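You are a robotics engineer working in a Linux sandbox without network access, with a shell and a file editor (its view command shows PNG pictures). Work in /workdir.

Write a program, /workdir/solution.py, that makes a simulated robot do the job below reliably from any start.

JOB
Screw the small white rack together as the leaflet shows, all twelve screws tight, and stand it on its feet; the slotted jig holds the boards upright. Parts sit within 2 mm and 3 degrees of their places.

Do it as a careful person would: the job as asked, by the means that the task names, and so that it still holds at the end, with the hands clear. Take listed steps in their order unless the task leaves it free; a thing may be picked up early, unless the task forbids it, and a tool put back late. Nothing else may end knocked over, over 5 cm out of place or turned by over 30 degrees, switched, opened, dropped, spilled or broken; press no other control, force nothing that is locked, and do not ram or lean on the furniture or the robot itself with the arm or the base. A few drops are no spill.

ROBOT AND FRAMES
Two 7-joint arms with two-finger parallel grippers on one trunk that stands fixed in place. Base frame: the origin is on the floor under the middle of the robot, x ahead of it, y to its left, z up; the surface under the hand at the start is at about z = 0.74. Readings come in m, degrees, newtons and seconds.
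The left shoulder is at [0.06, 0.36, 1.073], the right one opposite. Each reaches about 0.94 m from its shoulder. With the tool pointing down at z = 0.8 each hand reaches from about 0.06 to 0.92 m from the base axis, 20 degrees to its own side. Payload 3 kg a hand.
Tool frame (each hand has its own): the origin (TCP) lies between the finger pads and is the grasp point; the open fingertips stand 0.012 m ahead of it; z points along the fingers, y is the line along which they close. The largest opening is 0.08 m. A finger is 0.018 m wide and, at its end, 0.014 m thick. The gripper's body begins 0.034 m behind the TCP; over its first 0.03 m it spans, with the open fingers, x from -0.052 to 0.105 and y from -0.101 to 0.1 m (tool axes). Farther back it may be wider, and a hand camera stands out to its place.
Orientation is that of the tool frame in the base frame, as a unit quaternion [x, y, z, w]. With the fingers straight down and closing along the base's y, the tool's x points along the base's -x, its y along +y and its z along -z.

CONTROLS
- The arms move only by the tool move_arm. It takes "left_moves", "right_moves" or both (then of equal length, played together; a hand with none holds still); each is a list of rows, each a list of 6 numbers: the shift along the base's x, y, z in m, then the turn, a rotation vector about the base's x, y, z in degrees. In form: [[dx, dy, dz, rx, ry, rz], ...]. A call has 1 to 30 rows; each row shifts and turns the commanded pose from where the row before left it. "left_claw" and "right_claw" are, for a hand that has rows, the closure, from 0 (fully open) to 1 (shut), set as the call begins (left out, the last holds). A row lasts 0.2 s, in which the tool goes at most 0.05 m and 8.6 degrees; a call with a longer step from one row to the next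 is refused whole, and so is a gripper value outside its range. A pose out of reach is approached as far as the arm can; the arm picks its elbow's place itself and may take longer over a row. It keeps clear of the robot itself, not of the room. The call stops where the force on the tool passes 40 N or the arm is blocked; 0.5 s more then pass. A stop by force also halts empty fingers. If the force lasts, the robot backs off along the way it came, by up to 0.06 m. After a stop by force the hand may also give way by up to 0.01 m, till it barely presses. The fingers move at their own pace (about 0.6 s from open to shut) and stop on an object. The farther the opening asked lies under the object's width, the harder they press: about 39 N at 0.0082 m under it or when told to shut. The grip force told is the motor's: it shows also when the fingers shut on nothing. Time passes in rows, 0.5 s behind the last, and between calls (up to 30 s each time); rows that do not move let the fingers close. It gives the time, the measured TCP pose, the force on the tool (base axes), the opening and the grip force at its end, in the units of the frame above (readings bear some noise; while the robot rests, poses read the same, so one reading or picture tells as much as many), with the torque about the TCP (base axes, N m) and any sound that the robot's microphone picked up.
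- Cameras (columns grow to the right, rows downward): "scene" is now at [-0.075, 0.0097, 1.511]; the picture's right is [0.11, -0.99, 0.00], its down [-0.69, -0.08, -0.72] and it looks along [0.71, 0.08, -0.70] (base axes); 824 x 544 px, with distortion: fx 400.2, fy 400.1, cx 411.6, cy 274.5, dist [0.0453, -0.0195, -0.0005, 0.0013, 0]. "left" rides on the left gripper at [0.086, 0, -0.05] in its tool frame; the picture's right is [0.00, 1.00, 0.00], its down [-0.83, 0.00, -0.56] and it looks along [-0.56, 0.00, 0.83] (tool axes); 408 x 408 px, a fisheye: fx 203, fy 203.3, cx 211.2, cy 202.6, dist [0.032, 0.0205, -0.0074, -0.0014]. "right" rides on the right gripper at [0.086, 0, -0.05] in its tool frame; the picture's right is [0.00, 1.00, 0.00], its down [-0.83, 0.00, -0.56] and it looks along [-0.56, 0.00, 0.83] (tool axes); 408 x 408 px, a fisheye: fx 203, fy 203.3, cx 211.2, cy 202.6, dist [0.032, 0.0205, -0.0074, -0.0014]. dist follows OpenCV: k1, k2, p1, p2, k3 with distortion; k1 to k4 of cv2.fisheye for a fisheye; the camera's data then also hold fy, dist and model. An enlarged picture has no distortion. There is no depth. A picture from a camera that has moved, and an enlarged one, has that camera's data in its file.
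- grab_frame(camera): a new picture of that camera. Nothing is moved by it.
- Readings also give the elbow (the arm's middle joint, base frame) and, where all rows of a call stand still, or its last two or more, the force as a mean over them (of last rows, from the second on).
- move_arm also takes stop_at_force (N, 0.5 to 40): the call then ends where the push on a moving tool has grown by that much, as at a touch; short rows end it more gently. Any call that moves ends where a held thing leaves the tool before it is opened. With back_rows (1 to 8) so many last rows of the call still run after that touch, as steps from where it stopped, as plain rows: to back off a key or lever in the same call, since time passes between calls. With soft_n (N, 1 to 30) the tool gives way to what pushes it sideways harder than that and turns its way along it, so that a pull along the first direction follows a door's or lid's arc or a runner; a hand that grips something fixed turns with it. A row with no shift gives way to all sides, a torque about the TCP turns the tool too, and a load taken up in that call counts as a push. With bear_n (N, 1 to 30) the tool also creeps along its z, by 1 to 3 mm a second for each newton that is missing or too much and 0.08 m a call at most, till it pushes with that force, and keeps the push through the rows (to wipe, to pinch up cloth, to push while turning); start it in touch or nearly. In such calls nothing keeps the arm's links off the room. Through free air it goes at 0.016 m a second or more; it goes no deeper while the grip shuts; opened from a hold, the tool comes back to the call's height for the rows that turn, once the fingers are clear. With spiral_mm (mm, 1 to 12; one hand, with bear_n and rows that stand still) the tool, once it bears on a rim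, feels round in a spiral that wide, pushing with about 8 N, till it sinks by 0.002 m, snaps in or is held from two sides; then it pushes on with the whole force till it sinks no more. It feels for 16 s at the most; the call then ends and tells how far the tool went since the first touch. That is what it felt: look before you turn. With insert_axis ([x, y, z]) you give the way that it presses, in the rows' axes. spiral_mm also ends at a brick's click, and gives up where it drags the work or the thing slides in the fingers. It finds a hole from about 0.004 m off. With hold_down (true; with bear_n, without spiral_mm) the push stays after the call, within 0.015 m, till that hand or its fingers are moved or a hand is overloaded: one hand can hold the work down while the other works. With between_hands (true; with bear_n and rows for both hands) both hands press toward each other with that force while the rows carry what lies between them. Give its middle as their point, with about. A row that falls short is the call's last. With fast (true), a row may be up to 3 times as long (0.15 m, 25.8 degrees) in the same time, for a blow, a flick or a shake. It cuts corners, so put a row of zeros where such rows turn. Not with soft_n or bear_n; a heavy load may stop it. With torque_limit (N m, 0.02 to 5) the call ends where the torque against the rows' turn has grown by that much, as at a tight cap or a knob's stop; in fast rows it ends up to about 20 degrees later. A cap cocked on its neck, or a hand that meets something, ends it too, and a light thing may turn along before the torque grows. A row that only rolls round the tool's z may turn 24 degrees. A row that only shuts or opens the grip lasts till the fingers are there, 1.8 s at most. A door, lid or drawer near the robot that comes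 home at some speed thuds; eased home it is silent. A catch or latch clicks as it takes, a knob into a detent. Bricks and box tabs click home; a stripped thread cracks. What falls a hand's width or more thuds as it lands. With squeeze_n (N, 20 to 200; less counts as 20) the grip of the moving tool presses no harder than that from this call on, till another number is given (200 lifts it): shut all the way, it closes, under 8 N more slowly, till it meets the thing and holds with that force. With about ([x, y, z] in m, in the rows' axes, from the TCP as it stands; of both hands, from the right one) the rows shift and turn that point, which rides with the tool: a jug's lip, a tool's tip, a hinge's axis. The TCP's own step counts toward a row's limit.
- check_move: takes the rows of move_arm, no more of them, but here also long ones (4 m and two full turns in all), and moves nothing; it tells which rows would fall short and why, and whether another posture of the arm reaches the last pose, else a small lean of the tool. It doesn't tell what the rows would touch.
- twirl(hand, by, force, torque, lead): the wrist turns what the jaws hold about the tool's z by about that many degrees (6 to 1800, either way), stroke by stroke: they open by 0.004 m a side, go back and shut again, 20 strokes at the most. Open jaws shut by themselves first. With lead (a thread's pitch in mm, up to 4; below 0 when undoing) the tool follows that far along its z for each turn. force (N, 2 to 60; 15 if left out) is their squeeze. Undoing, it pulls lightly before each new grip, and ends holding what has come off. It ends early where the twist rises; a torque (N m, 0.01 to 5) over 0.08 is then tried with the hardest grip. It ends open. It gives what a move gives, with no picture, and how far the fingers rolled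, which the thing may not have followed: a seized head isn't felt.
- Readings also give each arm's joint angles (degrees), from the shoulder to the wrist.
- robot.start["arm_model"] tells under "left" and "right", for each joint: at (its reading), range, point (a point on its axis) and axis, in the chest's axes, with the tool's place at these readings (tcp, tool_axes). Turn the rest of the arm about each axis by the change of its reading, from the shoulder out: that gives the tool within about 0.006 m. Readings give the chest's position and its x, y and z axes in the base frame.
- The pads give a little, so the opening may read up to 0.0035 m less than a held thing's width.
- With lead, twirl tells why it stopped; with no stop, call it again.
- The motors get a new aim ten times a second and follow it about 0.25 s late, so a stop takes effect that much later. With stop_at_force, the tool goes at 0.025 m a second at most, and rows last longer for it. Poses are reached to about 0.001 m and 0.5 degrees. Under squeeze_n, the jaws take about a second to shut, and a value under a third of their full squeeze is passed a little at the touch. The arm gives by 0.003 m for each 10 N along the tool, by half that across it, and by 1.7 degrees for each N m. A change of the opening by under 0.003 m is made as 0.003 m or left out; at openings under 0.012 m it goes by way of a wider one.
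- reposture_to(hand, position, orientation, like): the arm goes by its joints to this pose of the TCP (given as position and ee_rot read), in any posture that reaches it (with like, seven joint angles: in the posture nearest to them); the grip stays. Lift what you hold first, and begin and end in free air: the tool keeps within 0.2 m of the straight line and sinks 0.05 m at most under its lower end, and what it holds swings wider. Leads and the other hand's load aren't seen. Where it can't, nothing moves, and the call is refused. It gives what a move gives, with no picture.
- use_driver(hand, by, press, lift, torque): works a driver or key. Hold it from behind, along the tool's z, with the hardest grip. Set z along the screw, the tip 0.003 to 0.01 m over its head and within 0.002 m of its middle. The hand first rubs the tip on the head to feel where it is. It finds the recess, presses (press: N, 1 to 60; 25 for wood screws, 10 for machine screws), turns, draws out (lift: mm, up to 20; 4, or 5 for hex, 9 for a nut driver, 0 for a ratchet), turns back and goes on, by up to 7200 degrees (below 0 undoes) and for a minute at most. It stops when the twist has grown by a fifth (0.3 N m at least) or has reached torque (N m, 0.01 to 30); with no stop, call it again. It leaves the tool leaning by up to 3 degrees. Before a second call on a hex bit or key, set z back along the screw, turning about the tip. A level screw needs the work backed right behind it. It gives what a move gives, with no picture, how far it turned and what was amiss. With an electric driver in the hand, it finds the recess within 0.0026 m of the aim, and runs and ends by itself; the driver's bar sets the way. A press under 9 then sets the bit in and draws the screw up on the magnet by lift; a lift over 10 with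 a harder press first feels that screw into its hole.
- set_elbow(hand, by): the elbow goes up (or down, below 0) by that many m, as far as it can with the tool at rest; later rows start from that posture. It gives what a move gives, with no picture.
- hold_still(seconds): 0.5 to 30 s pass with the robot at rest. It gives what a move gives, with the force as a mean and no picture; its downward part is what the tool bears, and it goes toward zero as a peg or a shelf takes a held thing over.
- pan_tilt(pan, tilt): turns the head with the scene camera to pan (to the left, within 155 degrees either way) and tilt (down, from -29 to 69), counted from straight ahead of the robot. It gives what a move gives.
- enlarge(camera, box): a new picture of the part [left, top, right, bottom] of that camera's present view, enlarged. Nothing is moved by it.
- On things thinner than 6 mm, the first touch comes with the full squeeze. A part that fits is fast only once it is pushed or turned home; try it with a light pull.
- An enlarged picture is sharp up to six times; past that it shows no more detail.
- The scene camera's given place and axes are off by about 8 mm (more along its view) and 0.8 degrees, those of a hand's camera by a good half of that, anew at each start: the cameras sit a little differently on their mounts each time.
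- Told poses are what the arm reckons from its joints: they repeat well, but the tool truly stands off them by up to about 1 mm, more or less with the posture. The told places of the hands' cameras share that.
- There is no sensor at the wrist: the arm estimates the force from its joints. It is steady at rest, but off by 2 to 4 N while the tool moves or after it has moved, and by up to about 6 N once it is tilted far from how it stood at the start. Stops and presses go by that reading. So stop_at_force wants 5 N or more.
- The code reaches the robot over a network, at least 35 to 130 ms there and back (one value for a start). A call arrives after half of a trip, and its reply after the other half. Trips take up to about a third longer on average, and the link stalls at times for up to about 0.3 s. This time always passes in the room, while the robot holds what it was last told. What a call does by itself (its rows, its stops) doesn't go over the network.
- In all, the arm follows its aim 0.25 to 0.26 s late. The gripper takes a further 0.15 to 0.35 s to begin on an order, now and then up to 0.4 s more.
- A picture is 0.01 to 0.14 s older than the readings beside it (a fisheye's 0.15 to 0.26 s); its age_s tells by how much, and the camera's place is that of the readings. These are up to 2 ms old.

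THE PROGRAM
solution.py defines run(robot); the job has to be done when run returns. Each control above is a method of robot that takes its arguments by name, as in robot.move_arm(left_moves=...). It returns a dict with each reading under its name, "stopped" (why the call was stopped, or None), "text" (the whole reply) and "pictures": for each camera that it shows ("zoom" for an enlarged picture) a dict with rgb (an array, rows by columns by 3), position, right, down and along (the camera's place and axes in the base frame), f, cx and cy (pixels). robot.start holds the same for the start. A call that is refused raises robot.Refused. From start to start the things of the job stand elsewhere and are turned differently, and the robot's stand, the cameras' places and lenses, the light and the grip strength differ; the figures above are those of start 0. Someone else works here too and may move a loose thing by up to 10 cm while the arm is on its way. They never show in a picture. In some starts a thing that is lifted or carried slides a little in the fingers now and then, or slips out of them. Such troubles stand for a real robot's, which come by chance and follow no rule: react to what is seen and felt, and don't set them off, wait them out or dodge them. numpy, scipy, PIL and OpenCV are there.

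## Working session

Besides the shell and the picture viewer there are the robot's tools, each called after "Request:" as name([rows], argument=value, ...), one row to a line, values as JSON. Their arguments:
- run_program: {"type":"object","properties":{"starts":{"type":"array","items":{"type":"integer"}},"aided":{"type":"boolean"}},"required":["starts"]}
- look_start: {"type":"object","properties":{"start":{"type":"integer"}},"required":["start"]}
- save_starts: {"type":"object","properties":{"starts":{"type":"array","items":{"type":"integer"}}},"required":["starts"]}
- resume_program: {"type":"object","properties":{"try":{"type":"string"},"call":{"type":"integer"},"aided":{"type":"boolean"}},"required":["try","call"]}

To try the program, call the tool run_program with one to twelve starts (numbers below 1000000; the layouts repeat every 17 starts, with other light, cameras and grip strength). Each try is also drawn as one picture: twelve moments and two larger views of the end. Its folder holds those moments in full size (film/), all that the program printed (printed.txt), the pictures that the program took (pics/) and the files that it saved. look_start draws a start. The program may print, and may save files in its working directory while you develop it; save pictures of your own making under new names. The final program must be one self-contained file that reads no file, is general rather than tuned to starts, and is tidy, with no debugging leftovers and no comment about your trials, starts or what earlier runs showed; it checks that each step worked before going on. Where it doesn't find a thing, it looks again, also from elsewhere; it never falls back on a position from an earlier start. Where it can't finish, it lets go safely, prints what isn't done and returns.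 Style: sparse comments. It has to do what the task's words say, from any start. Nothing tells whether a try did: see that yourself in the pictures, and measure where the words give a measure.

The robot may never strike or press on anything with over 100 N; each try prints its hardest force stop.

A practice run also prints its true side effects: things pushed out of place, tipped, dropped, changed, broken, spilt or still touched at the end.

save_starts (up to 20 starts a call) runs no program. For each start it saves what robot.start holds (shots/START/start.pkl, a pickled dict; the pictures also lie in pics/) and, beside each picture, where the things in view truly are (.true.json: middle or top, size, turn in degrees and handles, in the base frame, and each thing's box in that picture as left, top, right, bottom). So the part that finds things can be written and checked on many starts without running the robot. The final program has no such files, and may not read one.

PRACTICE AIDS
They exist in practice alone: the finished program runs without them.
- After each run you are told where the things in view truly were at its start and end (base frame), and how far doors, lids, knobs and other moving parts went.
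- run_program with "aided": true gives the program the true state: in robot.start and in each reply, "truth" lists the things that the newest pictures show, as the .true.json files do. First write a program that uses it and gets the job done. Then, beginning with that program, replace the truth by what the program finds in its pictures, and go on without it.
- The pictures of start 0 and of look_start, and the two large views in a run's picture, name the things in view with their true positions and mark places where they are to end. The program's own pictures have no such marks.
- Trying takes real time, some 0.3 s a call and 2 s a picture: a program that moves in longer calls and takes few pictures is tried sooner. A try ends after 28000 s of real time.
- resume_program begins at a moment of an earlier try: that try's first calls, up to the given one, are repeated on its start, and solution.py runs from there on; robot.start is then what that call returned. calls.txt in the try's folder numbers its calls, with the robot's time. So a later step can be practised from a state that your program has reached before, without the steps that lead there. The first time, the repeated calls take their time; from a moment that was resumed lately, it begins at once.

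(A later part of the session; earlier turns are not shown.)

```bash
cd /workdir; cat src/h_parts.py src/h_tool.py src/k_rack.py
```

```text
# ---------------------------------------------------------------- frames, jig and boards

def frame_grips():
    """Tool poses on a lying frame with the width they meet, the best first."""
    places = [(0, 0, 90, 0.016), (0.04, 0.0555, 0, THICK), (0.04, -0.0555, 0, THICK)]
    for (u, v, yaw, width), tilt, side, roll in itertools.product(places, (10, 25, 35), (0, 180), (0, 180)):
        R = attitude(yaw + side, tilt, roll)
        yield Pose((u, v, reach_down(R) - 0.0105), R), width


BOARD_GRIP = Pose((-0.01, 0, BOARD_WIDTH / 2 - 0.013), attitude(0, 10))
UPRIGHT = spin(Y * 90) @ spin(X * 180)
CORNER = np.array([BOARD_LENGTH / 2, 0, BOARD_WIDTH / 2])
DOWN = dict(insert_axis=[0, 0, -1], feel=True)


def slot_offset(view, rim, pitch=0.0001):
    """How far to the side of its expected place on the rim a slot shows."""
    tones = view.plan(grid(rim, (0.0025, 0.015), pitch)).mean(axis=(1, 2))
    steps = np.gradient(cv2.GaussianBlur(tones[None], (0, 0), 2.5)[0])
    width = round(SLOT_RIM / pitch)
    match = np.sqrt(np.maximum(-steps[:-width], 0) * np.maximum(steps[width:], 0))
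    return (match.argmax() - (len(match) - 1) / 2) * pitch if match.max() > 0.015 else 0.0


class Joiner(Workshop):
    """Handles the frames, the jig and the boards."""

    def choose(self, arm, thing, grips, goals):
        """A grip that serves both where the thing is and at one of the goals."""
        boxes = self.others(thing)
        for (grip, width), goal in itertools.product(grips, goals):
            if all(self.room(arm, [pose @ grip + Z * 0.04, pose @ grip], boxes, width + 0.014) > 0.001
                   for pose in (thing.pose, goal)):
                return grip, width, goal
        raise Trouble(f'no grip on the {thing.shape.name} is within reach')

    def grasp(self, arm, thing, grip, width, hover=0.04, free=LEVEL):
        """Hover over the grip, look once more, go down and shut the fingers."""
        self.travel(arm, thing.pose @ grip + Z * hover, width=width + 0.014, rest=2)
        before = thing.pose
        if not self.fit(thing, self.glance(arm, thing), free) or before.apart(thing.pose)[0] > 0.01:
            raise Trouble(f'the {thing.shape.name} is not where it was')
        goal = thing.pose @ grip
        arm.move(goal + Z * 0.014, step=0.02)
        arm.move(goal, step=0.005, stop_at_force=12)
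        arm.take(thing, width)

    def set_down(self, arm, goal, width, hover=0.03):
        tool = arm.carrying(goal)
        self.travel(arm, tool + Z * hover)
        arm.move(tool + Z * 0.008, step=0.015)
        arm.move(tool - Z * 0.002, step=0.003, feel=True, stop_at_force=8)
        arm.release(width)
        arm.back_off(Z * 0.04)

    def inspect_frame(self, frame):
        """Measure a frame and see which way its round corner lies."""
        self.sight(self.left, frame, FROM_ABOVE, FREE)
        self.take_stance(self.left, frame.pose.p - X * 0.12 * abs(frame.pose.R[0, 0]), FROM_ABOVE)
        ends = [self.left.look(frame.pose(rectangle((u - 0.05, u + 0.05), (-0.08, 0.08))[:, 0])) for u in (-0.145, 0.145)]
        frame.shape, frame.pose = identify_frame(ends, frame.pose)

    def clear_work_place(self):
        """Lay the first frame on the second."""
        arm, (first, second) = self.left, self.frames
        if not arm.held:
            for frame in (second, first):
                self.inspect_frame(frame)
            if first.shape is second.shape:
                raise Trouble('the frames do not look like a pair')
            goals = [second.pose @ Pose((0.02, 0, THICK), spin(Z * turn)) @ Pose(-X * 0.02) for turn in (0, 180)]
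            grip, width, self.pile = self.choose(arm, first, frame_grips(), goals)
            self.grasp(arm, first, grip, width)
        arm.move(arm.aim + Z * 0.03, step=0.015)
        self.set_down(arm, self.pile, arm.width + 0.014)
        self.park(arm)

    def drag_jig(self, goal):
        """Drag the jig with the open fingertips on its top."""
        arm, jig = self.left, self.jig
        for tilt, back, yaw in ((15, 0.01, 0), (22, 0.01, 0), (30, 0.01, 0), (30, 0.025, -15), (38, 0.035, -20)):
            R = attitude(yaw, tilt)
            grip = Pose((-back, 0, reach_down(R)), R)
            poses = [jig.pose @ grip + Z * 0.025, jig.pose @ grip, *(jig.pose @ grip).toward(goal @ grip, 0.03, 5)]
            if self.room(arm, poses, self.others(jig), OPEN) > 0.002:
                break
        else:
            raise Trouble('the jig is out of reach')
        self.travel(arm, poses[0])
        arm.raise_elbow()
        arm.move(poses[1], step=0.008)
        arm.move(rest=4, bear_n=27, **DOWN)
        arm.move(poses[-1], step=0.008, turn=1.5, bear_n=27, **DOWN)
        arm.back_off(Z * 0.04)

    def fetch_jig(self):
        jig, goal = self.jig, self.work_place
        for attempt in range(7):
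            self.sight(self.left, jig, FROM_ABOVE, FLAT, OPEN)
            self.jig_home = self.jig_home or jig.pose
            distance, angle = jig.pose.apart(goal)
            if distance < 0.01 + 0.002 * attempt and angle < 4 + attempt:
                return self.park(self.left)
            # The arm gives and the fingers slip, so the hand goes a little farther than the jig is to.
            beyond = -np.sign(jig.pose.yaw) * min(abs(jig.pose.yaw), 2 + attempt)
            self.drag_jig(goal.turned(spin(Z * beyond)) + unit(goal.p - jig.pose.p) * 0.006)
            jig.pose = goal
        raise Trouble('the jig does not slide')

    def in_slot(self, slot):
        return self.jig.pose @ Pose((0, slot * PITCH, BOARD_LENGTH / 2 - SLOT_DEPTH), UPRIGHT)

    def entering(self, slot, ahead, depth, lean=0):
        """The tool pose with the held board's near corner so far from its place in the slot's mouth."""
        seat, axes = self.in_slot(slot), self.jig.pose.R
        return self.left.carrying(Pose.holding(CORNER, seat(CORNER) + axes @ [ahead, 0, SLOT_DEPTH - depth],
                                               spin(-axes[:, 1] * lean) @ seat.R))

    def lead_in(self, slot, aside):
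        """Put the board's near corner in, swing the board upright along the slot's end and push; tells whether it is in."""
        arm, jig, free = self.left, self.jig, FREE[[0, 1, 2, 4, 5]]
        view = self.check_grip(arm, free, (0, 7, -7))[-1]
        window = jig.pose.local(view.hit(view.project(arm.held.pose(CORNER)), jig.pose.p))[0] - 0.0035
        offset = slot_offset(view, jig.pose @ Pose((window, slot * PITCH, 0)))
        self.note('slot', offset * 1e3, window)
        jig.pose += jig.pose.R[:, 1] * offset
        corner, before, start = arm.grip(CORNER), arm.grip, self.entering(slot, 0.006, -0.005, 8)
        arm.settle(start + jig.pose.R[:, 1] * aside, corner, 3)
        trim = start.inverse() @ arm.aim
        for path, step, force in (([(0.006, 0.007, 8)], 0.002, 8), ([(-0.001, 0.007, 8), (-0.002, 0.007, 0)], 0.002, 10),
                                  ([(-0.001, 0.015, 0), (0, SLOT_DEPTH + 0.006, 0)], 0.003, 10)):
            if arm.move(*(self.entering(slot, *place) @ trim for place in path), step=step, turn=1.2, about=corner,
                        feel=True, stop_at_force=force):
                break
        short = arm.told.p[2] - self.entering(slot, 0, SLOT_DEPTH).p[2]
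        self.note('short', short * 1e3, path, arm.force, arm.reading('wrist_torque'))
        if SLOT_DEPTH / 2 > short > 0.004:
            arm.move(rest=5, bear_n=18, **DOWN)
            short = arm.told.p[2] - self.entering(slot, 0, SLOT_DEPTH).p[2]
        if short < 0.007:
            self.check_grip(arm, free, (0, 7, -7, 15, -15))
            self.note('turned', before.apart(arm.grip))
            if before.apart(arm.grip)[1] < 4:
                return True
        arm.back_off(Z * max(SLOT_DEPTH + 0.01 - short, 0.01), step=0.005)
        return False

    def insert_board(self, board, slot):
        arm = self.left
        if arm.held:
            self.travel(arm, arm.aim + [-0.05, 0.15, 0.15])
            self.sight(self.right, self.jig, FROM_ABOVE, FLAT)
            self.park(self.right)
        else:
            self.sight(arm, self.jig, FROM_ABOVE, FLAT, OPEN)
            self.sight(arm, board, FROM_ABOVE, FLAT)
            self.grasp(arm, board, BOARD_GRIP, THICK, free=FLAT)
            arm.move(arm.aim + Z * 0.045, step=0.015)
        for aside in (0, 0, -0.0012, 0.0012):
            self.travel(arm, self.entering(slot, 0.006, -0.02, 8), margin=0.004)
            arm.move(self.entering(slot, 0.006, -0.01, 8), step=0.004, rest=2, stop_at_force=10)
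            if self.lead_in(slot, aside):
                break
        else:
            raise Trouble('the board does not go into its slot')
        arm.release(0.034)
        arm.back_off(self.jig.pose.R @ [-0.05, 0, 0.01], step=0.02)
        board.pose = self.in_slot(slot)

    def stand_boards(self):
        for board, slot in zip(self.boards, (-1, 0, 1)):
            self.persist(self.insert_board, board, slot)
        self.shelves = Thing(SHELVES, self.jig.pose @ Pose.flat(0, 0, BOARD_LENGTH - SLOT_DEPTH, 90))
        self.things = [thing for thing in self.things if thing not in self.boards] + [self.shelves]

    def find_holes(self, thing):
        """Where the six holes of the standing boards or of a frame on them are, seen from close above."""
        views = self.sight(self.left, thing, FROM_CLOSE, FLAT, OPEN)
        places = thing.pose(HOLES)
        for k, place in enumerate(places):
            pixel = find_hole(views[k // 2], Pose(place), thing.shape.radius, 0.002)
            if pixel is not None:
                places[k] = views[k // 2].hit(pixel, place)
        self.note('holes at', (thing.pose.local(places) - HOLES)[:, :2].ravel() * 1e3)
        return places

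    def lay_frame(self, frame):
        """Lay the frame on the boards with its holes over their pilot holes."""
        arm, shelves = self.left, self.shelves
        if arm.held:
            self.set_down(arm, self.pile, arm.width + 0.014)
        pilots = self.find_holes(shelves)
        goal = shelves.pose + Z * THICK
        grip, width, _ = self.choose(arm, frame, frame_grips(), [goal])
        # The arm's small errors depend on its posture, so the boards are sighted from where the frame will be held.
        self.travel(arm, goal @ grip + Z * 0.01, rest=2)
        aim = refine(SHELVES, self.glance(arm, shelves), shelves.pose, FLAT, (0.004, 0.002), hole_marks)
        self.note('aim', aim[1:], (aim[0].p - shelves.pose.p) * 1e3, aim[0].yaw - shelves.pose.yaw)
        aim = aim[0] + Z * THICK
        self.sight(arm, frame, FROM_ABOVE, FREE)
        self.pile = frame.pose
        for attempt in range(3):
            self.grasp(arm, frame, grip, width, free=FREE)
            if attempt:
                arm.move(arm.aim + Z * 0.004, step=0.004, rest=2)
            else:
                arm.move(arm.aim + Z * 0.03, step=0.015)
                self.travel(arm, arm.carrying(aim) + Z * 0.02, rest=2)
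            self.check_grip(arm, FREE)
            arm.move(arm.carrying(aim) + Z * 0.003, step=0.008, rest=2)
            arm.settle(arm.carrying(aim) + Z * 0.003, arm.grip.p, 3)
            arm.move(arm.aim - Z * 0.003, step=0.002, rest=1)
            arm.release(width + 0.012)
            arm.back_off(Z * 0.03, step=0.01)
            frame.pose = goal
            self.misses = (pilots - self.find_holes(frame)) * [1, 1, 0]
            self.note('misses', self.misses[:, :2].ravel() * 1e3)
            if np.linalg.norm((goal(HOLES) - frame.pose(HOLES))[:, :2], axis=1).max() < 0.0011:
                break
        self.frame, self.loose, self.tight = frame, [], []


# ---------------------------------------------------------------- the electric driver

DRIVER_GRIP = Pose((0, 0, 0.198), attitude(0, 35))
PAST_DRIVER = (0, 35, -20, 0.38, 0)


class Toolkeeper(Joiner):
    """Takes the electric driver, aims it and puts it back."""

    def check_holder(self):
        self.sight(self.right, self.holder, PAST_DRIVER, FLAT)
        self.hand_driver.pose = self.holder.pose

    def take_driver(self):
        arm, driver = self.right, self.driver
        if arm.held is not driver:
            self.check_holder()
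            driver.pose = self.holder.pose @ Pose(DRIVER_HOLE)
            goal = driver.pose @ DRIVER_GRIP
            self.travel(arm, goal - goal.R[:, 2] * 0.06, width=0.066)
            arm.move(goal, step=0.01, stop_at_force=10)
            arm.settle(goal, tries=1)
            arm.take(driver, 0.042)
        if (rise := self.table + STAND + 0.013 - self.bit()[2]) > 0.002:
            arm.move(arm.aim + Z * rise, step=0.008, stop_at_force=20)

    def return_driver(self):
        arm = self.right
        self.take_driver()
        self.check_holder()
        seat = arm.carrying(self.holder.pose @ Pose(DRIVER_HOLE))
        self.travel(arm, seat + Z * (STAND + 0.004), margin=0.005, rest=2)
        arm.settle(seat + Z * (STAND - PLATE + 0.003), arm.grip.p)
        self.note('down', arm.move(seat - Z * 0.002, step=0.004, feel=True, stop_at_force=8), (arm.told.p - seat.p) * 1e3, arm.force)
        if arm.told.p[2] > seat.p[2] + 0.01:
            arm.move(rest=3, bear_n=7, spiral_mm=4, **DOWN)
            self.note('spiral', (arm.told.p - seat.p) * 1e3)
        if arm.told.p[2] > seat.p[2] + 0.01:
            arm.back_off(Z * (seat.p[2] + STAND + 0.01 - arm.told.p[2]), step=0.008)
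            raise Trouble('the driver does not go into its stand')
        arm.release(0.066)
        arm.back_off(-seat.R[:, 2] * 0.06, step=0.015)

    def bit(self):
        return self.right.told(self.right.grip.p)

    def aim_bit(self, place):
        arm = self.right
        arm.settle(Pose.holding(arm.grip.p, place, arm.aim.R), arm.grip.p)

    def upright_over(self, place, height, clear):
        """The tool pose that holds the upright thing with its origin so high over a place, turned to be in reach."""
        arm, boxes = self.right, self.obstacles() + self.left.body()
        bearing = heading(place - arm.links.shoulder)
        for yaw in bearing + np.array([-15, -5, -25, 5, -35, 15]):
            pose = arm.carrying(Pose.flat(*(place + Z * height), yaw))
            if (self.room(arm, [pose + level(bearing) * 0.008], Boxes()) > 0
                    and arm.hand(pose - Z * clear, load=False).gap(boxes) > 0.004):
                return pose
        raise Trouble('the place is out of reach')


# ---------------------------------------------------------------- turning the rack

RACK_GRIP = Pose((0.026 - BOARD_WIDTH / 2, 0, -0.124), attitude(0, 90, 180))
UNDERSIDE = Pose((0, 0, -THICK - BOARD_LENGTH), spin(X * 180))
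FOOT = 0.135


class Builder(Driller):
    """Turns the rack over and stands it up."""

    rack = None

    def take_rack(self, frames):
        """Grip the middle board by its near edge. The rack has the axes of its upper frame."""
        arm, top = self.left, self.frame
        if self.rack in self.things:
            arm.move(width=0.04)
            arm.back_off(-X * 0.1, step=0.015)
            top.pose = self.rack.pose
            self.things = [thing for thing in self.things if thing is not self.rack] + [self.shelves, *frames]
        self.park(self.right)
        self.sight(arm, top, FROM_ABOVE, FLAT, OPEN)
        self.shelves.pose = top.pose - Z * THICK
        if not self.jig_free:
            self.jig.pose = Pose.flat(*top.pose.p[:2], self.jig.pose.p[2], top.pose.yaw - 90)
        boards = SHELVES.solid.at(Pose(-Z * THICK))
        solid = boards + top.shape.solid
        if len(frames) > 1:
            frames[0].pose = top.pose @ UNDERSIDE @ Pose(Z * THICK)
            solid += frames[0].solid.at(top.pose.inverse())
        self.rack = rack = Thing(Shape('rack', solid, edges=boards.edges()), top.pose)

        def grip():
            return facing(rack.pose @ Pose(R=spin(Z * 90)), 0) @ RACK_GRIP

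        self.travel(arm, grip() - X * 0.1, rest=2)
        view = arm.look(rack.pose(boards.corners()))
        cover = self.others(self.shelves, *frames) + arm.hand(view.tool)
        seen, share, count = refine(rack.shape, [view], rack.pose, cover=cover)
        self.note('rack', share, count, (seen.p - rack.pose.p) * 1e3, seen.yaw - rack.pose.yaw)
        if share < 0.3 or seen.apart(rack.pose)[0] > 0.006:
            raise Trouble('the rack is not where it was')
        arm.move(grip() - X * 0.045, width=0.05)
        arm.move(grip(), step=0.005, stop_at_force=12)
        arm.take(rack, THICK)
        self.things = [thing for thing in self.things if thing not in (self.shelves, *frames)] + [rack]

    def return_jig(self):
        """Push the jig home by the rack that stands in it, and lift the rack out."""
        arm, jig, home = self.left, self.jig, self.jig_home
        if not self.jig_free:
            in_hand = jig.pose.inverse() @ arm.aim
            for short in (0.005, 0.015, 0.025, 0.035):
                goal = Pose(home.p - X * short, jig.pose.R)
                way = arm.aim.toward(goal @ in_hand, 0.02, 8)
                if self.room(arm, way + [way[-1] + Z * 0.05], Boxes(), start=arm.joints) > 0:
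                    break
            try:
                arm.move(way[-1], step=0.008)
            finally:
                jig.pose = arm.told @ in_hand.inverse()
            self.note('pushed', jig.pose.p - home.p, arm.force)
            arm.move(arm.aim - X * 0.001, arm.aim + Z * (SLOT_DEPTH + 0.02), step=0.005)
            self.note('lifted', arm.force, arm.reading('wrist_torque'))
            self.jig_free = True

    def turn_rack(self, goal, way):
        """Roll the held rack about the fingers, the given way round, set it down at the goal and let go."""
        arm, rack = self.left, self.rack
        tool = arm.carrying(goal)
        above = tool.at_height(self.table + 0.205)
        left = wrap(spin_of(tool.R @ arm.aim.R.T)[0] - 100 * way) + 100 * way
        arm.move(arm.aim + Z * 0.02, step=0.008)
        arm.move(above.turned(spin(-X * left)), step=0.015)
        self.note('above', arm.force, arm.reading('wrist_torque'))
        arm.move(above.turned(spin(-X * left / 2)), above, turn=5)
        self.note('turned', arm.force, arm.reading('wrist_torque'), arm.joints)
        arm.move(tool + Z * 0.012, step=0.012)
        self.note('down', arm.move(tool - Z * 0.002, step=0.002, feel=True, stop_at_force=16), (arm.told.p - tool.p) * 1e3, arm.force)
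        if arm.told.p[2] > tool.p[2] + 0.008:
            arm.back_off(Z * 0.02, step=0.008)
            raise Trouble('the rack does not come down on the table')
        arm.release(0.04)
        arm.back_off(-X * 0.1, step=0.015)
        rack.pose = goal

    def flip_rack(self):
        """Lay the rack on its first frame, with the boards' free ends up."""
        first, arm = self.frames[0], self.left
        if not arm.held:
            self.take_rack([first])
        rack = self.rack
        self.return_jig()
        x, y, _ = self.work_place.p
        self.turn_rack(Pose((x - 0.005, y + 0.02, self.table), spin(X * 180) @ spin(Z * 90)), 1)
        first.pose, self.shelves.pose = rack.pose, rack.pose @ UNDERSIDE
        self.things = [thing for thing in self.things if thing is not rack] + [first, self.shelves]

    def stand_rack(self):
        if not self.left.held:
            self.take_rack(self.frames)
        x, y, _ = self.work_place.p
        self.turn_rack(Pose((x + 0.005, y + 0.1, self.table + FOOT), spin(-X * 90) @ spin(-Z * 90)), -1)

    def check_rack(self):
        rack = self.rack
        self.clear_view()
        shape = Shape('rack', rack.shape.solid, edges=rack.shape.solid.edges())
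        pose, share, count = refine(shape, [self.scene(rack.corners())], rack.pose, reaches=(0.01, 0.005, 0.003))
        self.note('standing', share, count, (pose.p - rack.pose.p) * 1e3)
        if share < 0.4:
            raise Trouble('the rack is not seen on its feet')

    def let_go(self, arm):
        """Put down what the hand holds and take it away."""
        if arm.held is self.driver:
            with contextlib.suppress(Trouble):
                self.return_driver()
        if arm.held:
            arm.move(arm.aim - Z * (arm.held.corners(0.005)[:, 2].max() - self.table), step=0.005, feel=True, stop_at_force=12)
            arm.release(min(arm.width + 0.02, OPEN))
            arm.back_off(-arm.aim.R[:, 2] * 0.06, step=0.015)
        self.park(arm)

    def steps(self):
        """The job's steps, each with the number of tries that it gets."""
        return [('find the parts', self.calibrate_cameras, 2),
                ('find the parts', self.take_stock, 3),
                ('clear the work place', self.clear_work_place, 4),
                ('clear the work place', self.gather_screws, 10),
                ('fetch the jig', self.fetch_jig, 4),
                ('lay out the screws', self.gather_screws, 12),
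                ('stand the boards in the jig', self.stand_boards, 1),
                ('lay the first frame on them', lambda: self.lay_frame(self.frames[0]), 4),
                ('screw it down', self.screw_frame, 1),
                ('turn the rack over and put the jig back', self.flip_rack, 4),
                ('lay the second frame on the boards', lambda: self.lay_frame(self.frames[1]), 4),
                ('screw that down', self.screw_frame, 1),
                ('stand the rack on its feet', self.stand_rack, 4),
                ('see that it stands', self.check_rack, 2)]


def run(robot):
    builder = Builder(robot)
    steps = builder.steps()
    for number, (_, step, tries) in enumerate(steps):
        try:
            builder.persist(step, tries=tries)
        except Exception as trouble:
            for arm in (builder.right, builder.left):
                    builder.let_go(arm)
            print(f'Stopped: {trouble}. Not done:', '; '.join(dict.fromkeys(name for name, *_ in steps[number:])))
            return
    print('The rack is screwed together and stands on its feet.')
```

```bash
cd /workdir; sed -n 1,260p src/i_screws.py
```

```text
# ---------------------------------------------------------------- handling screws

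HEAD = np.array([0, 0, -0.0006])
PROUD = SCREW_LENGTH - THICK
CARRY_TILT, HOVER, APEX, FAIR = 25, 0.03, 0.053, 8
LANES = [(x, y, BLOCK) for ys in ((0.012, -0.05), (-0.019, -0.078)) for x in (-0.079, -0.122, -0.036) for y in ys]
LANDINGS = [(0, 0.008, 0.008), (1, 0.021, 0.008), (3, 0.006, 0.006), (3, 0.024, 0.006)]
STUD = Boxes([(-0.005, 0.005), (-0.005, 0.005), (0, PROUD)])
RACK_SPACE = Boxes([(-0.075, 0.07), (-0.16, 0.19), (-JIG_HEIGHT, 0.16)])


def tiles(arm, pose, half, size=0.19):
    """Close pictures that cover a rectangle."""
    xs, ys = (np.linspace(-h, h, 1 + int(np.ceil(2 * h / size))) for h in half)
    return [arm.look(pose(rectangle(x, y)[:, 0]), 6) for x in zip(xs, xs[1:]) for y in zip(ys, ys[1:])]


def stands(screw):
    return screw.R[2, 2] > 0.9


def lying(head, yaw):
    return Pose(head, spin(Z * yaw) @ spin(-Y * 90))


def rolled(screw, degrees):
    """A lying screw rolls like a cone, round a point beyond its tip."""
    return screw.turned(spin(Z * degrees), screw(-Z * APEX))


def pinches(screw, holder, direct, boxes, limit):
    """Tool poses that take a screw, as (cost, pose, opening), the best first.

    The fingertips stand on a floor, and the pads swing a lying screw into line as they shut.
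    A direct pinch is one by the head, with the tip pointing away from the camera."""
    way = heading(-screw.R[:, 2])
    if stands(screw):
        return [(abs(yaw) / 90, Pose.holding(Z * 0.005, screw(HEAD), attitude(yaw, tilt)), 0.015)
                for yaw in sorted(range(-90, 91, 15), key=abs) for tilt in (20, 15)]
    spine = screw(np.linspace(HEAD, TIP, 31))
    radii = np.interp(np.arange(31), [0, 3], [HEAD_RADIUS, SHANK_RADIUS])
    found = []
    for yaw, tilt in itertools.product(way + np.arange(-12, 13, 6) if direct else holder.yaw + np.arange(0, 360, 7.5),
                                       (0, 5, -6, 8, 12, -12, 15, 25, -35, -45)):
        R, slope, skew = attitude(yaw, tilt), np.sin(np.radians(tilt)), abs(wrap(yaw - way, 180))
        slant = min(skew / (12 if direct else 35), 1.8) ** 2 + (tilt / 14) ** 2
        if slant > limit or HAND.at(Pose.holding(Z * 0.008, spine[12], R)).gap(boxes) < -0.016:
            continue
        along, y, _ = (spine @ attitude(yaw)).T
        for k, offset in itertools.product([0] if direct else [0, 10, 17, 23], (0, -0.003, 0.003, -0.0055, 0.0055, -0.0075, 0.0075)):
            x = along - along[k] + offset
            between = np.nonzero(abs(x) < 0.0105 + radii)[0]
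            for floor in holder.p[2] + np.array([0, PLATE, BLOCK]):
                bites = spine[:, 2] - floor - 0.009 * abs(slope) + np.clip(x, -0.009, 0.009) * slope
                if not (0.002 if direct else 0.0005) < bites[k] < 0.012:
                    continue
                low, high = (y - radii)[between].min(), (y + radii)[between].max()
                cost = (slant + (offset / 0.004) ** 2 + 2.5 * (k > 0)
                        + 3 * (abs(x[[0, -1]]).max() < 0.012) + max(0, 2 - bites[k] / 0.001)
                        + skew / 45 * np.clip(1 - bites[between[[0, -1]]].min() / 0.0007, 0, 3))
                pad = np.array([offset, y[k] - (low + high) / 2, FINGERTIP - bites[k]])
                found.append((cost, Pose.holding(pad, spine[k], R), max(high - low + 0.005, 0.013)))
    return sorted(found, key=lambda pinch: pinch[0])


class Picker(Toolkeeper):
    """Finds the screws and picks them up."""

    def __init__(self, robot):
        super().__init__(robot)
        self.used, self.scans, self.counted, self.failures, self.raked = 0, 0, False, [], []

    @property
    def screws(self):
        return [thing for thing in self.things if thing.shape is SCREW]

    def obstacles(self, without=()):
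        return sum((STUD.at(self.frame.pose @ Pose(HOLES[k])) for k in self.loose), super().obstacles(without))

    def floor_at(self, point):
        floor = self.table
        for thing in (self.holder, self.jig):
            boxes = thing.shape.solid
            under = (abs(thing.pose.local(point) - boxes.c) < boxes.h)[:, :2].all(1)
            floor = np.max(thing.pose.p[2] + (boxes.c + boxes.h)[under, 2], initial=floor)
        return floor

    def rest(self, pose, within=0.003):
        """A lying screw's pose with its ends put on the floor under them, where they nearly are."""
        ends = [end + Z * (gap if abs(gap := self.floor_at(end) + height - end[2]) < within else 0)
                for end, height in ((pose.p, HEAD_RADIUS), (pose(TIP), SHANK_RADIUS))]
        return screw_at(*ends)

    def failed_at(self, pose):
        return sum(np.linalg.norm(tool(Z * FINGERTIP) - pose(TIP / 3)) < 0.018 for tool in self.failures)

    def count_screws(self, views, areas):
        holder, cover = self.holder.pose, self.others(*self.screws).grown([0.0012, 0.0012, -0.001])
        found = [Pose(head) for head in holder(HOLDER.holes) + Z * (PLATE + SCREW_LENGTH - BLOCK)
                 if head_shows(views, head, cover) > 0.75]
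        fits = [fit_screw(views, pose, cover) for area in areas for pose, _ in lying_screws(views, *area, cover)]
        for pose, score in sorted(fits, key=lambda fit: 0.05 * self.failed_at(fit[0]) - fit[1]):
            lowest = min(end[2] - self.floor_at(end) for end in (pose.p, pose(TIP)))
            x, y, z = self.jig.pose.local(pose(TIP / 2))
            slot = max(abs(x) / 0.055, abs(y) / 0.12, abs(wrap(y, PITCH)) / 0.011, abs(z) / 0.01) < 1
            if score > 0.68 and -0.003 < lowest < 0.007 and not slot and all(overlap(pose, other) < 0.5 for other in found):
                found.append(self.rest(pose))
        return [Thing(SCREW, pose) for pose in found[:2 * len(HOLES) - self.used]]

    def scan_holder(self):
        """Find the holder and the screws that are not in the rack yet, each time from somewhat other places."""
        arm, holder, views = self.right, self.holder, []
        shift, self.scans = (0, 0.03, -0.03)[self.scans % 3], self.scans + 1
        for ahead, sideways in ((-0.03, 0.15), (0.04, 0.03), (-0.03, -0.15)):
            if self.take_stance(arm, holder.pose([ahead + shift, sideways - shift, 0]), (0, 15, -1, 0.31, 0)):
                views += tiles(arm, holder.pose @ Pose(-X * 0.025), (0.19, 0.18))
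        if not self.fit(holder, views, reach=0.008):
            self.sight(arm, holder, FROM_ABOVE)
            raise Trouble('the screw holder is not where it was')
        self.hand_driver.pose, self.driver.pose = holder.pose, holder.pose @ Pose(DRIVER_HOLE)
        areas = [(holder.pose.p + Z * height, half)
                 for height, half in ((0, (0.24, 0.24)), (PLATE, (0.15, 0.1)), (BLOCK, (0.15, 0.1)))]
        screws = self.count_screws(views, areas)
        if len(screws) < max(len(self.screws), 1):
            middle = self.work_place.at_height(self.table) + X * 0.1
            for ahead, sideways in itertools.product((-0.1, 0.12), (-0.15, 0.12)):
                if self.take_stance(arm, middle([ahead, sideways + shift, 0]), (0, 15, -1, 0.42, 0)):
                    views += tiles(arm, middle + [ahead, sideways, 0], (0.15, 0.18))
            screws = self.count_screws(views, areas + [(middle.p, (0.22, 0.3)), (self.jig.pose.p, (0.07, 0.14))])
        self.things = [thing for thing in self.things if thing.shape is not SCREW] + screws
        self.note('screws', len(screws), [(*holder.pose.local(s.pose.p).round(3), round(heading(-s.pose.R[:, 2]))) for s in screws])
        self.counted = True

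    def update_screws(self):
        """After a mishap, put down what the fingers still hold and count the screws anew."""
        arm = self.right
        if arm.held is self.driver:
            self.return_driver()
        if not self.counted:
            arm.held = None
            if arm.aim.p[2] < self.table + 0.06:
                arm.back_off(Z * 0.03, step=0.012)
            self.empty_fingers()
        if not self.counted or not self.screws:
            self.scan_holder()

    def plan_pinch(self, screw, direct, more=Boxes(), limit=40):
        """The cheapest pinch, where a tight place and each like pinch that has failed add to the cost; or None."""
        arm, walls = self.right, self.others(*self.screws) + more
        close = walls.near(screw.pose.p, 0.2)
        neighbours = sum((thing.solid for thing in self.screws if thing is not screw), Boxes())
        best, limit = None, min(limit, 3.5) if direct else limit
        for cost, pose, opening in pinches(screw.pose, self.holder.pose, direct, close, limit):
            if cost >= limit:
                break
            gap = fingers(opening).at(pose + Z * 0.003).gap(close)
            if gap < 0.0003 or (gap := min(gap, HAND.at(pose).gap(close) - 0.0015)) < 0.0003:
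                continue
            jaws = Boxes([(-0.009, 0.009), (-opening / 2 - 0.015, opening / 2 + 0.015), (0, FINGERTIP)]).at(pose)
            cost += max(0, 0.002 - gap) / 0.0007 + 4 * np.clip(1 - jaws.gap(neighbours) / 0.0015, 0, 2)
            cost += sum(1 + 5 * (distance < 0.004 and angle < 10) for distance, angle in map(pose.apart, self.failures)
                        if distance < 0.03)
            column = [pose.back(HOVER) + Z * z for z in np.arange(0, 0.2, 0.015)]
            if (cost < limit and sum((arm.hand(above, opening, False) for above in column), Boxes()).gap(walls) > 0.003
                    and self.room(arm, [pose + Z * 0.003, *column[::5]], walls, opening) > 0):
                best, limit = (cost, pose, opening), cost
        return best

    def spot(self, screw, half):
        """Measure a screw from where the hand is, searching so far around."""
        arm, pose, upright = self.right, screw.pose, stands(screw.pose)
        view = arm.look(screw.corners(half * np.array([1, 1, 0.7])))
        cover = self.others(screw).grown([0.001, 0.001, -0.0005]) + arm.hand(view.tool)
        floor = np.r_[pose.p[:2], self.floor_at(pose(TIP / 3))]
        guesses = [(pose, 0.7)] + [(self.rest(other), 0) for other, _ in lying_screws([view], floor, half, cover) if not upright]
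        fits = [fit_screw([view], guess, cover, freedom(guess, (X, Y), [] if upright else [Z]), unseen=unseen)
                for guess, unseen in guesses]
        fits = [fit for fit in fits if all(overlap(fit[0], other.pose) < 0.5 for other in self.screws if other is not screw)]
        found, score = max(fits, key=lambda fit: fit[1] - 5 * fit[0].apart(pose)[0], default=(pose, 0))
        self.note('spot', round(score, 2), (found.p - pose.p) * 1e3, round(heading(-found.R[:, 2]) - heading(-pose.R[:, 2])))
        if score < 0.5:
            raise Trouble('the screw is not where it was')
        screw.pose = found

    def pinch(self, screw, pose, opening):
        """Take the screw and lift it."""
        arm, before, upright = self.right, screw.pose, stands(screw.pose)
        self.counted = False
        self.failures.append(pose)
        self.note('pinch', (pose.local(before([[0, 0, 0], TIP])) * 1e3).round().tolist(), round(heading(-pose.R[:, 0])))
        up = Z if upright else -pose.R[:, 2]
        self.travel(arm, pose + up * HOVER, width=opening, margin=0.003, rest=2)
        self.spot(screw, 0.012)
        fitted = screw.pose
        if max(np.linalg.norm(fitted(end) - before(end)) for end in (HEAD, TIP / 2)) > 0.004:
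            self.settled()
            raise Trouble('the screw has rolled')
        pose = pose + (fitted.p - before.p) * [1, 1, 0]
        arm.move(pose + up * 0.006, step=0.012, rest=2)
        arm.settle(pose + up * 0.006, Z * FINGERTIP, 1)
        arm.move(arm.aim - up * (0.006 if upright else 0.011), step=0.003, feel=True, stop_at_force=6)
        self.note('down', (arm.told.p - pose.p) * 1e3)
        self.pinching()
        tool = arm.told
        arm.back_off(up * (HOVER + 0.012 * upright), step=0.012)
        self.note('width', arm.width)
        if arm.width < SHUT:
            raise Trouble('the fingers missed the screw')
        depths = np.linspace(0, SCREW_LENGTH, 31)
        spine = tool.local(fitted(-Z * depths[:, None]))
        if arm.width > 0.012:
            k, way = 15, heading(-fitted.R[:, 2])
        else:
            k = 0 if arm.width > 0.0045 else abs(spine[:, 0]).argmin()
            way = heading(tool.R[:, 0] * np.sign(spine[-1, 0] - spine[0, 0]))
        held = tool(spine[k] * [1, 0, 1])
        screw.pose = Pose.flat(*held, heading(-tool.R[:, 0])) if upright else lying(held - level(way) * depths[k], way)
        arm.hold(screw, tool)

    def settled(self):
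        """The last pinch has done no harm, and all screws are accounted for."""
        self.failures.pop()
        self.counted = True

    def pinching(self):
        """Shut the fingers, and tell whether something is between them."""
        self.right.move(width=0, squeeze_n=20, feel=True)
        return self.right.width > SHUT

    def let_go_of_screw(self, width):
        self.right.release(width)
        self.right.back_off(Z * 0.03, step=0.012)
        if self.pinching():
            raise Trouble('the screw clings to a finger')

    def free_lane(self, R):
        """A place on the block for the pinched screw and the tool's pose; R is the attitude that points it ahead."""
        arm, holder, boxes = self.right, self.holder.pose, self.obstacles()
        head, width = arm.grip.p if arm.held else Z * FINGERTIP, arm.width + 0.009
        others = sum((screw.solid for screw in self.screws if screw is not arm.held), Boxes())
        for turn, lane in itertools.product((0, 180), LANES):
            place = lying(holder(lane) + Z * HEAD_RADIUS, holder.yaw + turn)
            turned = spin(Z * (holder.yaw + turn)) @ R
            pose = Pose.holding(head, place.p, turned).at_height(self.table + BLOCK + reach_down(turned))
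            if (SCREW.solid.at(place).gap(others) > 0.008 and fingers(width).at(pose).gap(others) > 0.001
                    and self.room(arm, [pose + Z * z for z in (0.01, 0.03)], boxes, width) > 0.002):
                return self.rest(place), pose
        raise Trouble('there is no room for the screw on the holder')

    def empty_fingers(self):
        """Drop what the fingers hold on the block; a screw that clings to a pad is wiped off on it."""
        arm = self.right
        for tilt, lowest in ((-25, 0.016), (-30, -0.004), (25, -0.004)):
            if not self.pinching():
                return
            pose = self.free_lane(attitude(0, tilt))[1]
            self.travel(arm, pose + Z * 0.04, margin=0.005)
            arm.move(pose + Z * 0.016, step=0.012)
```

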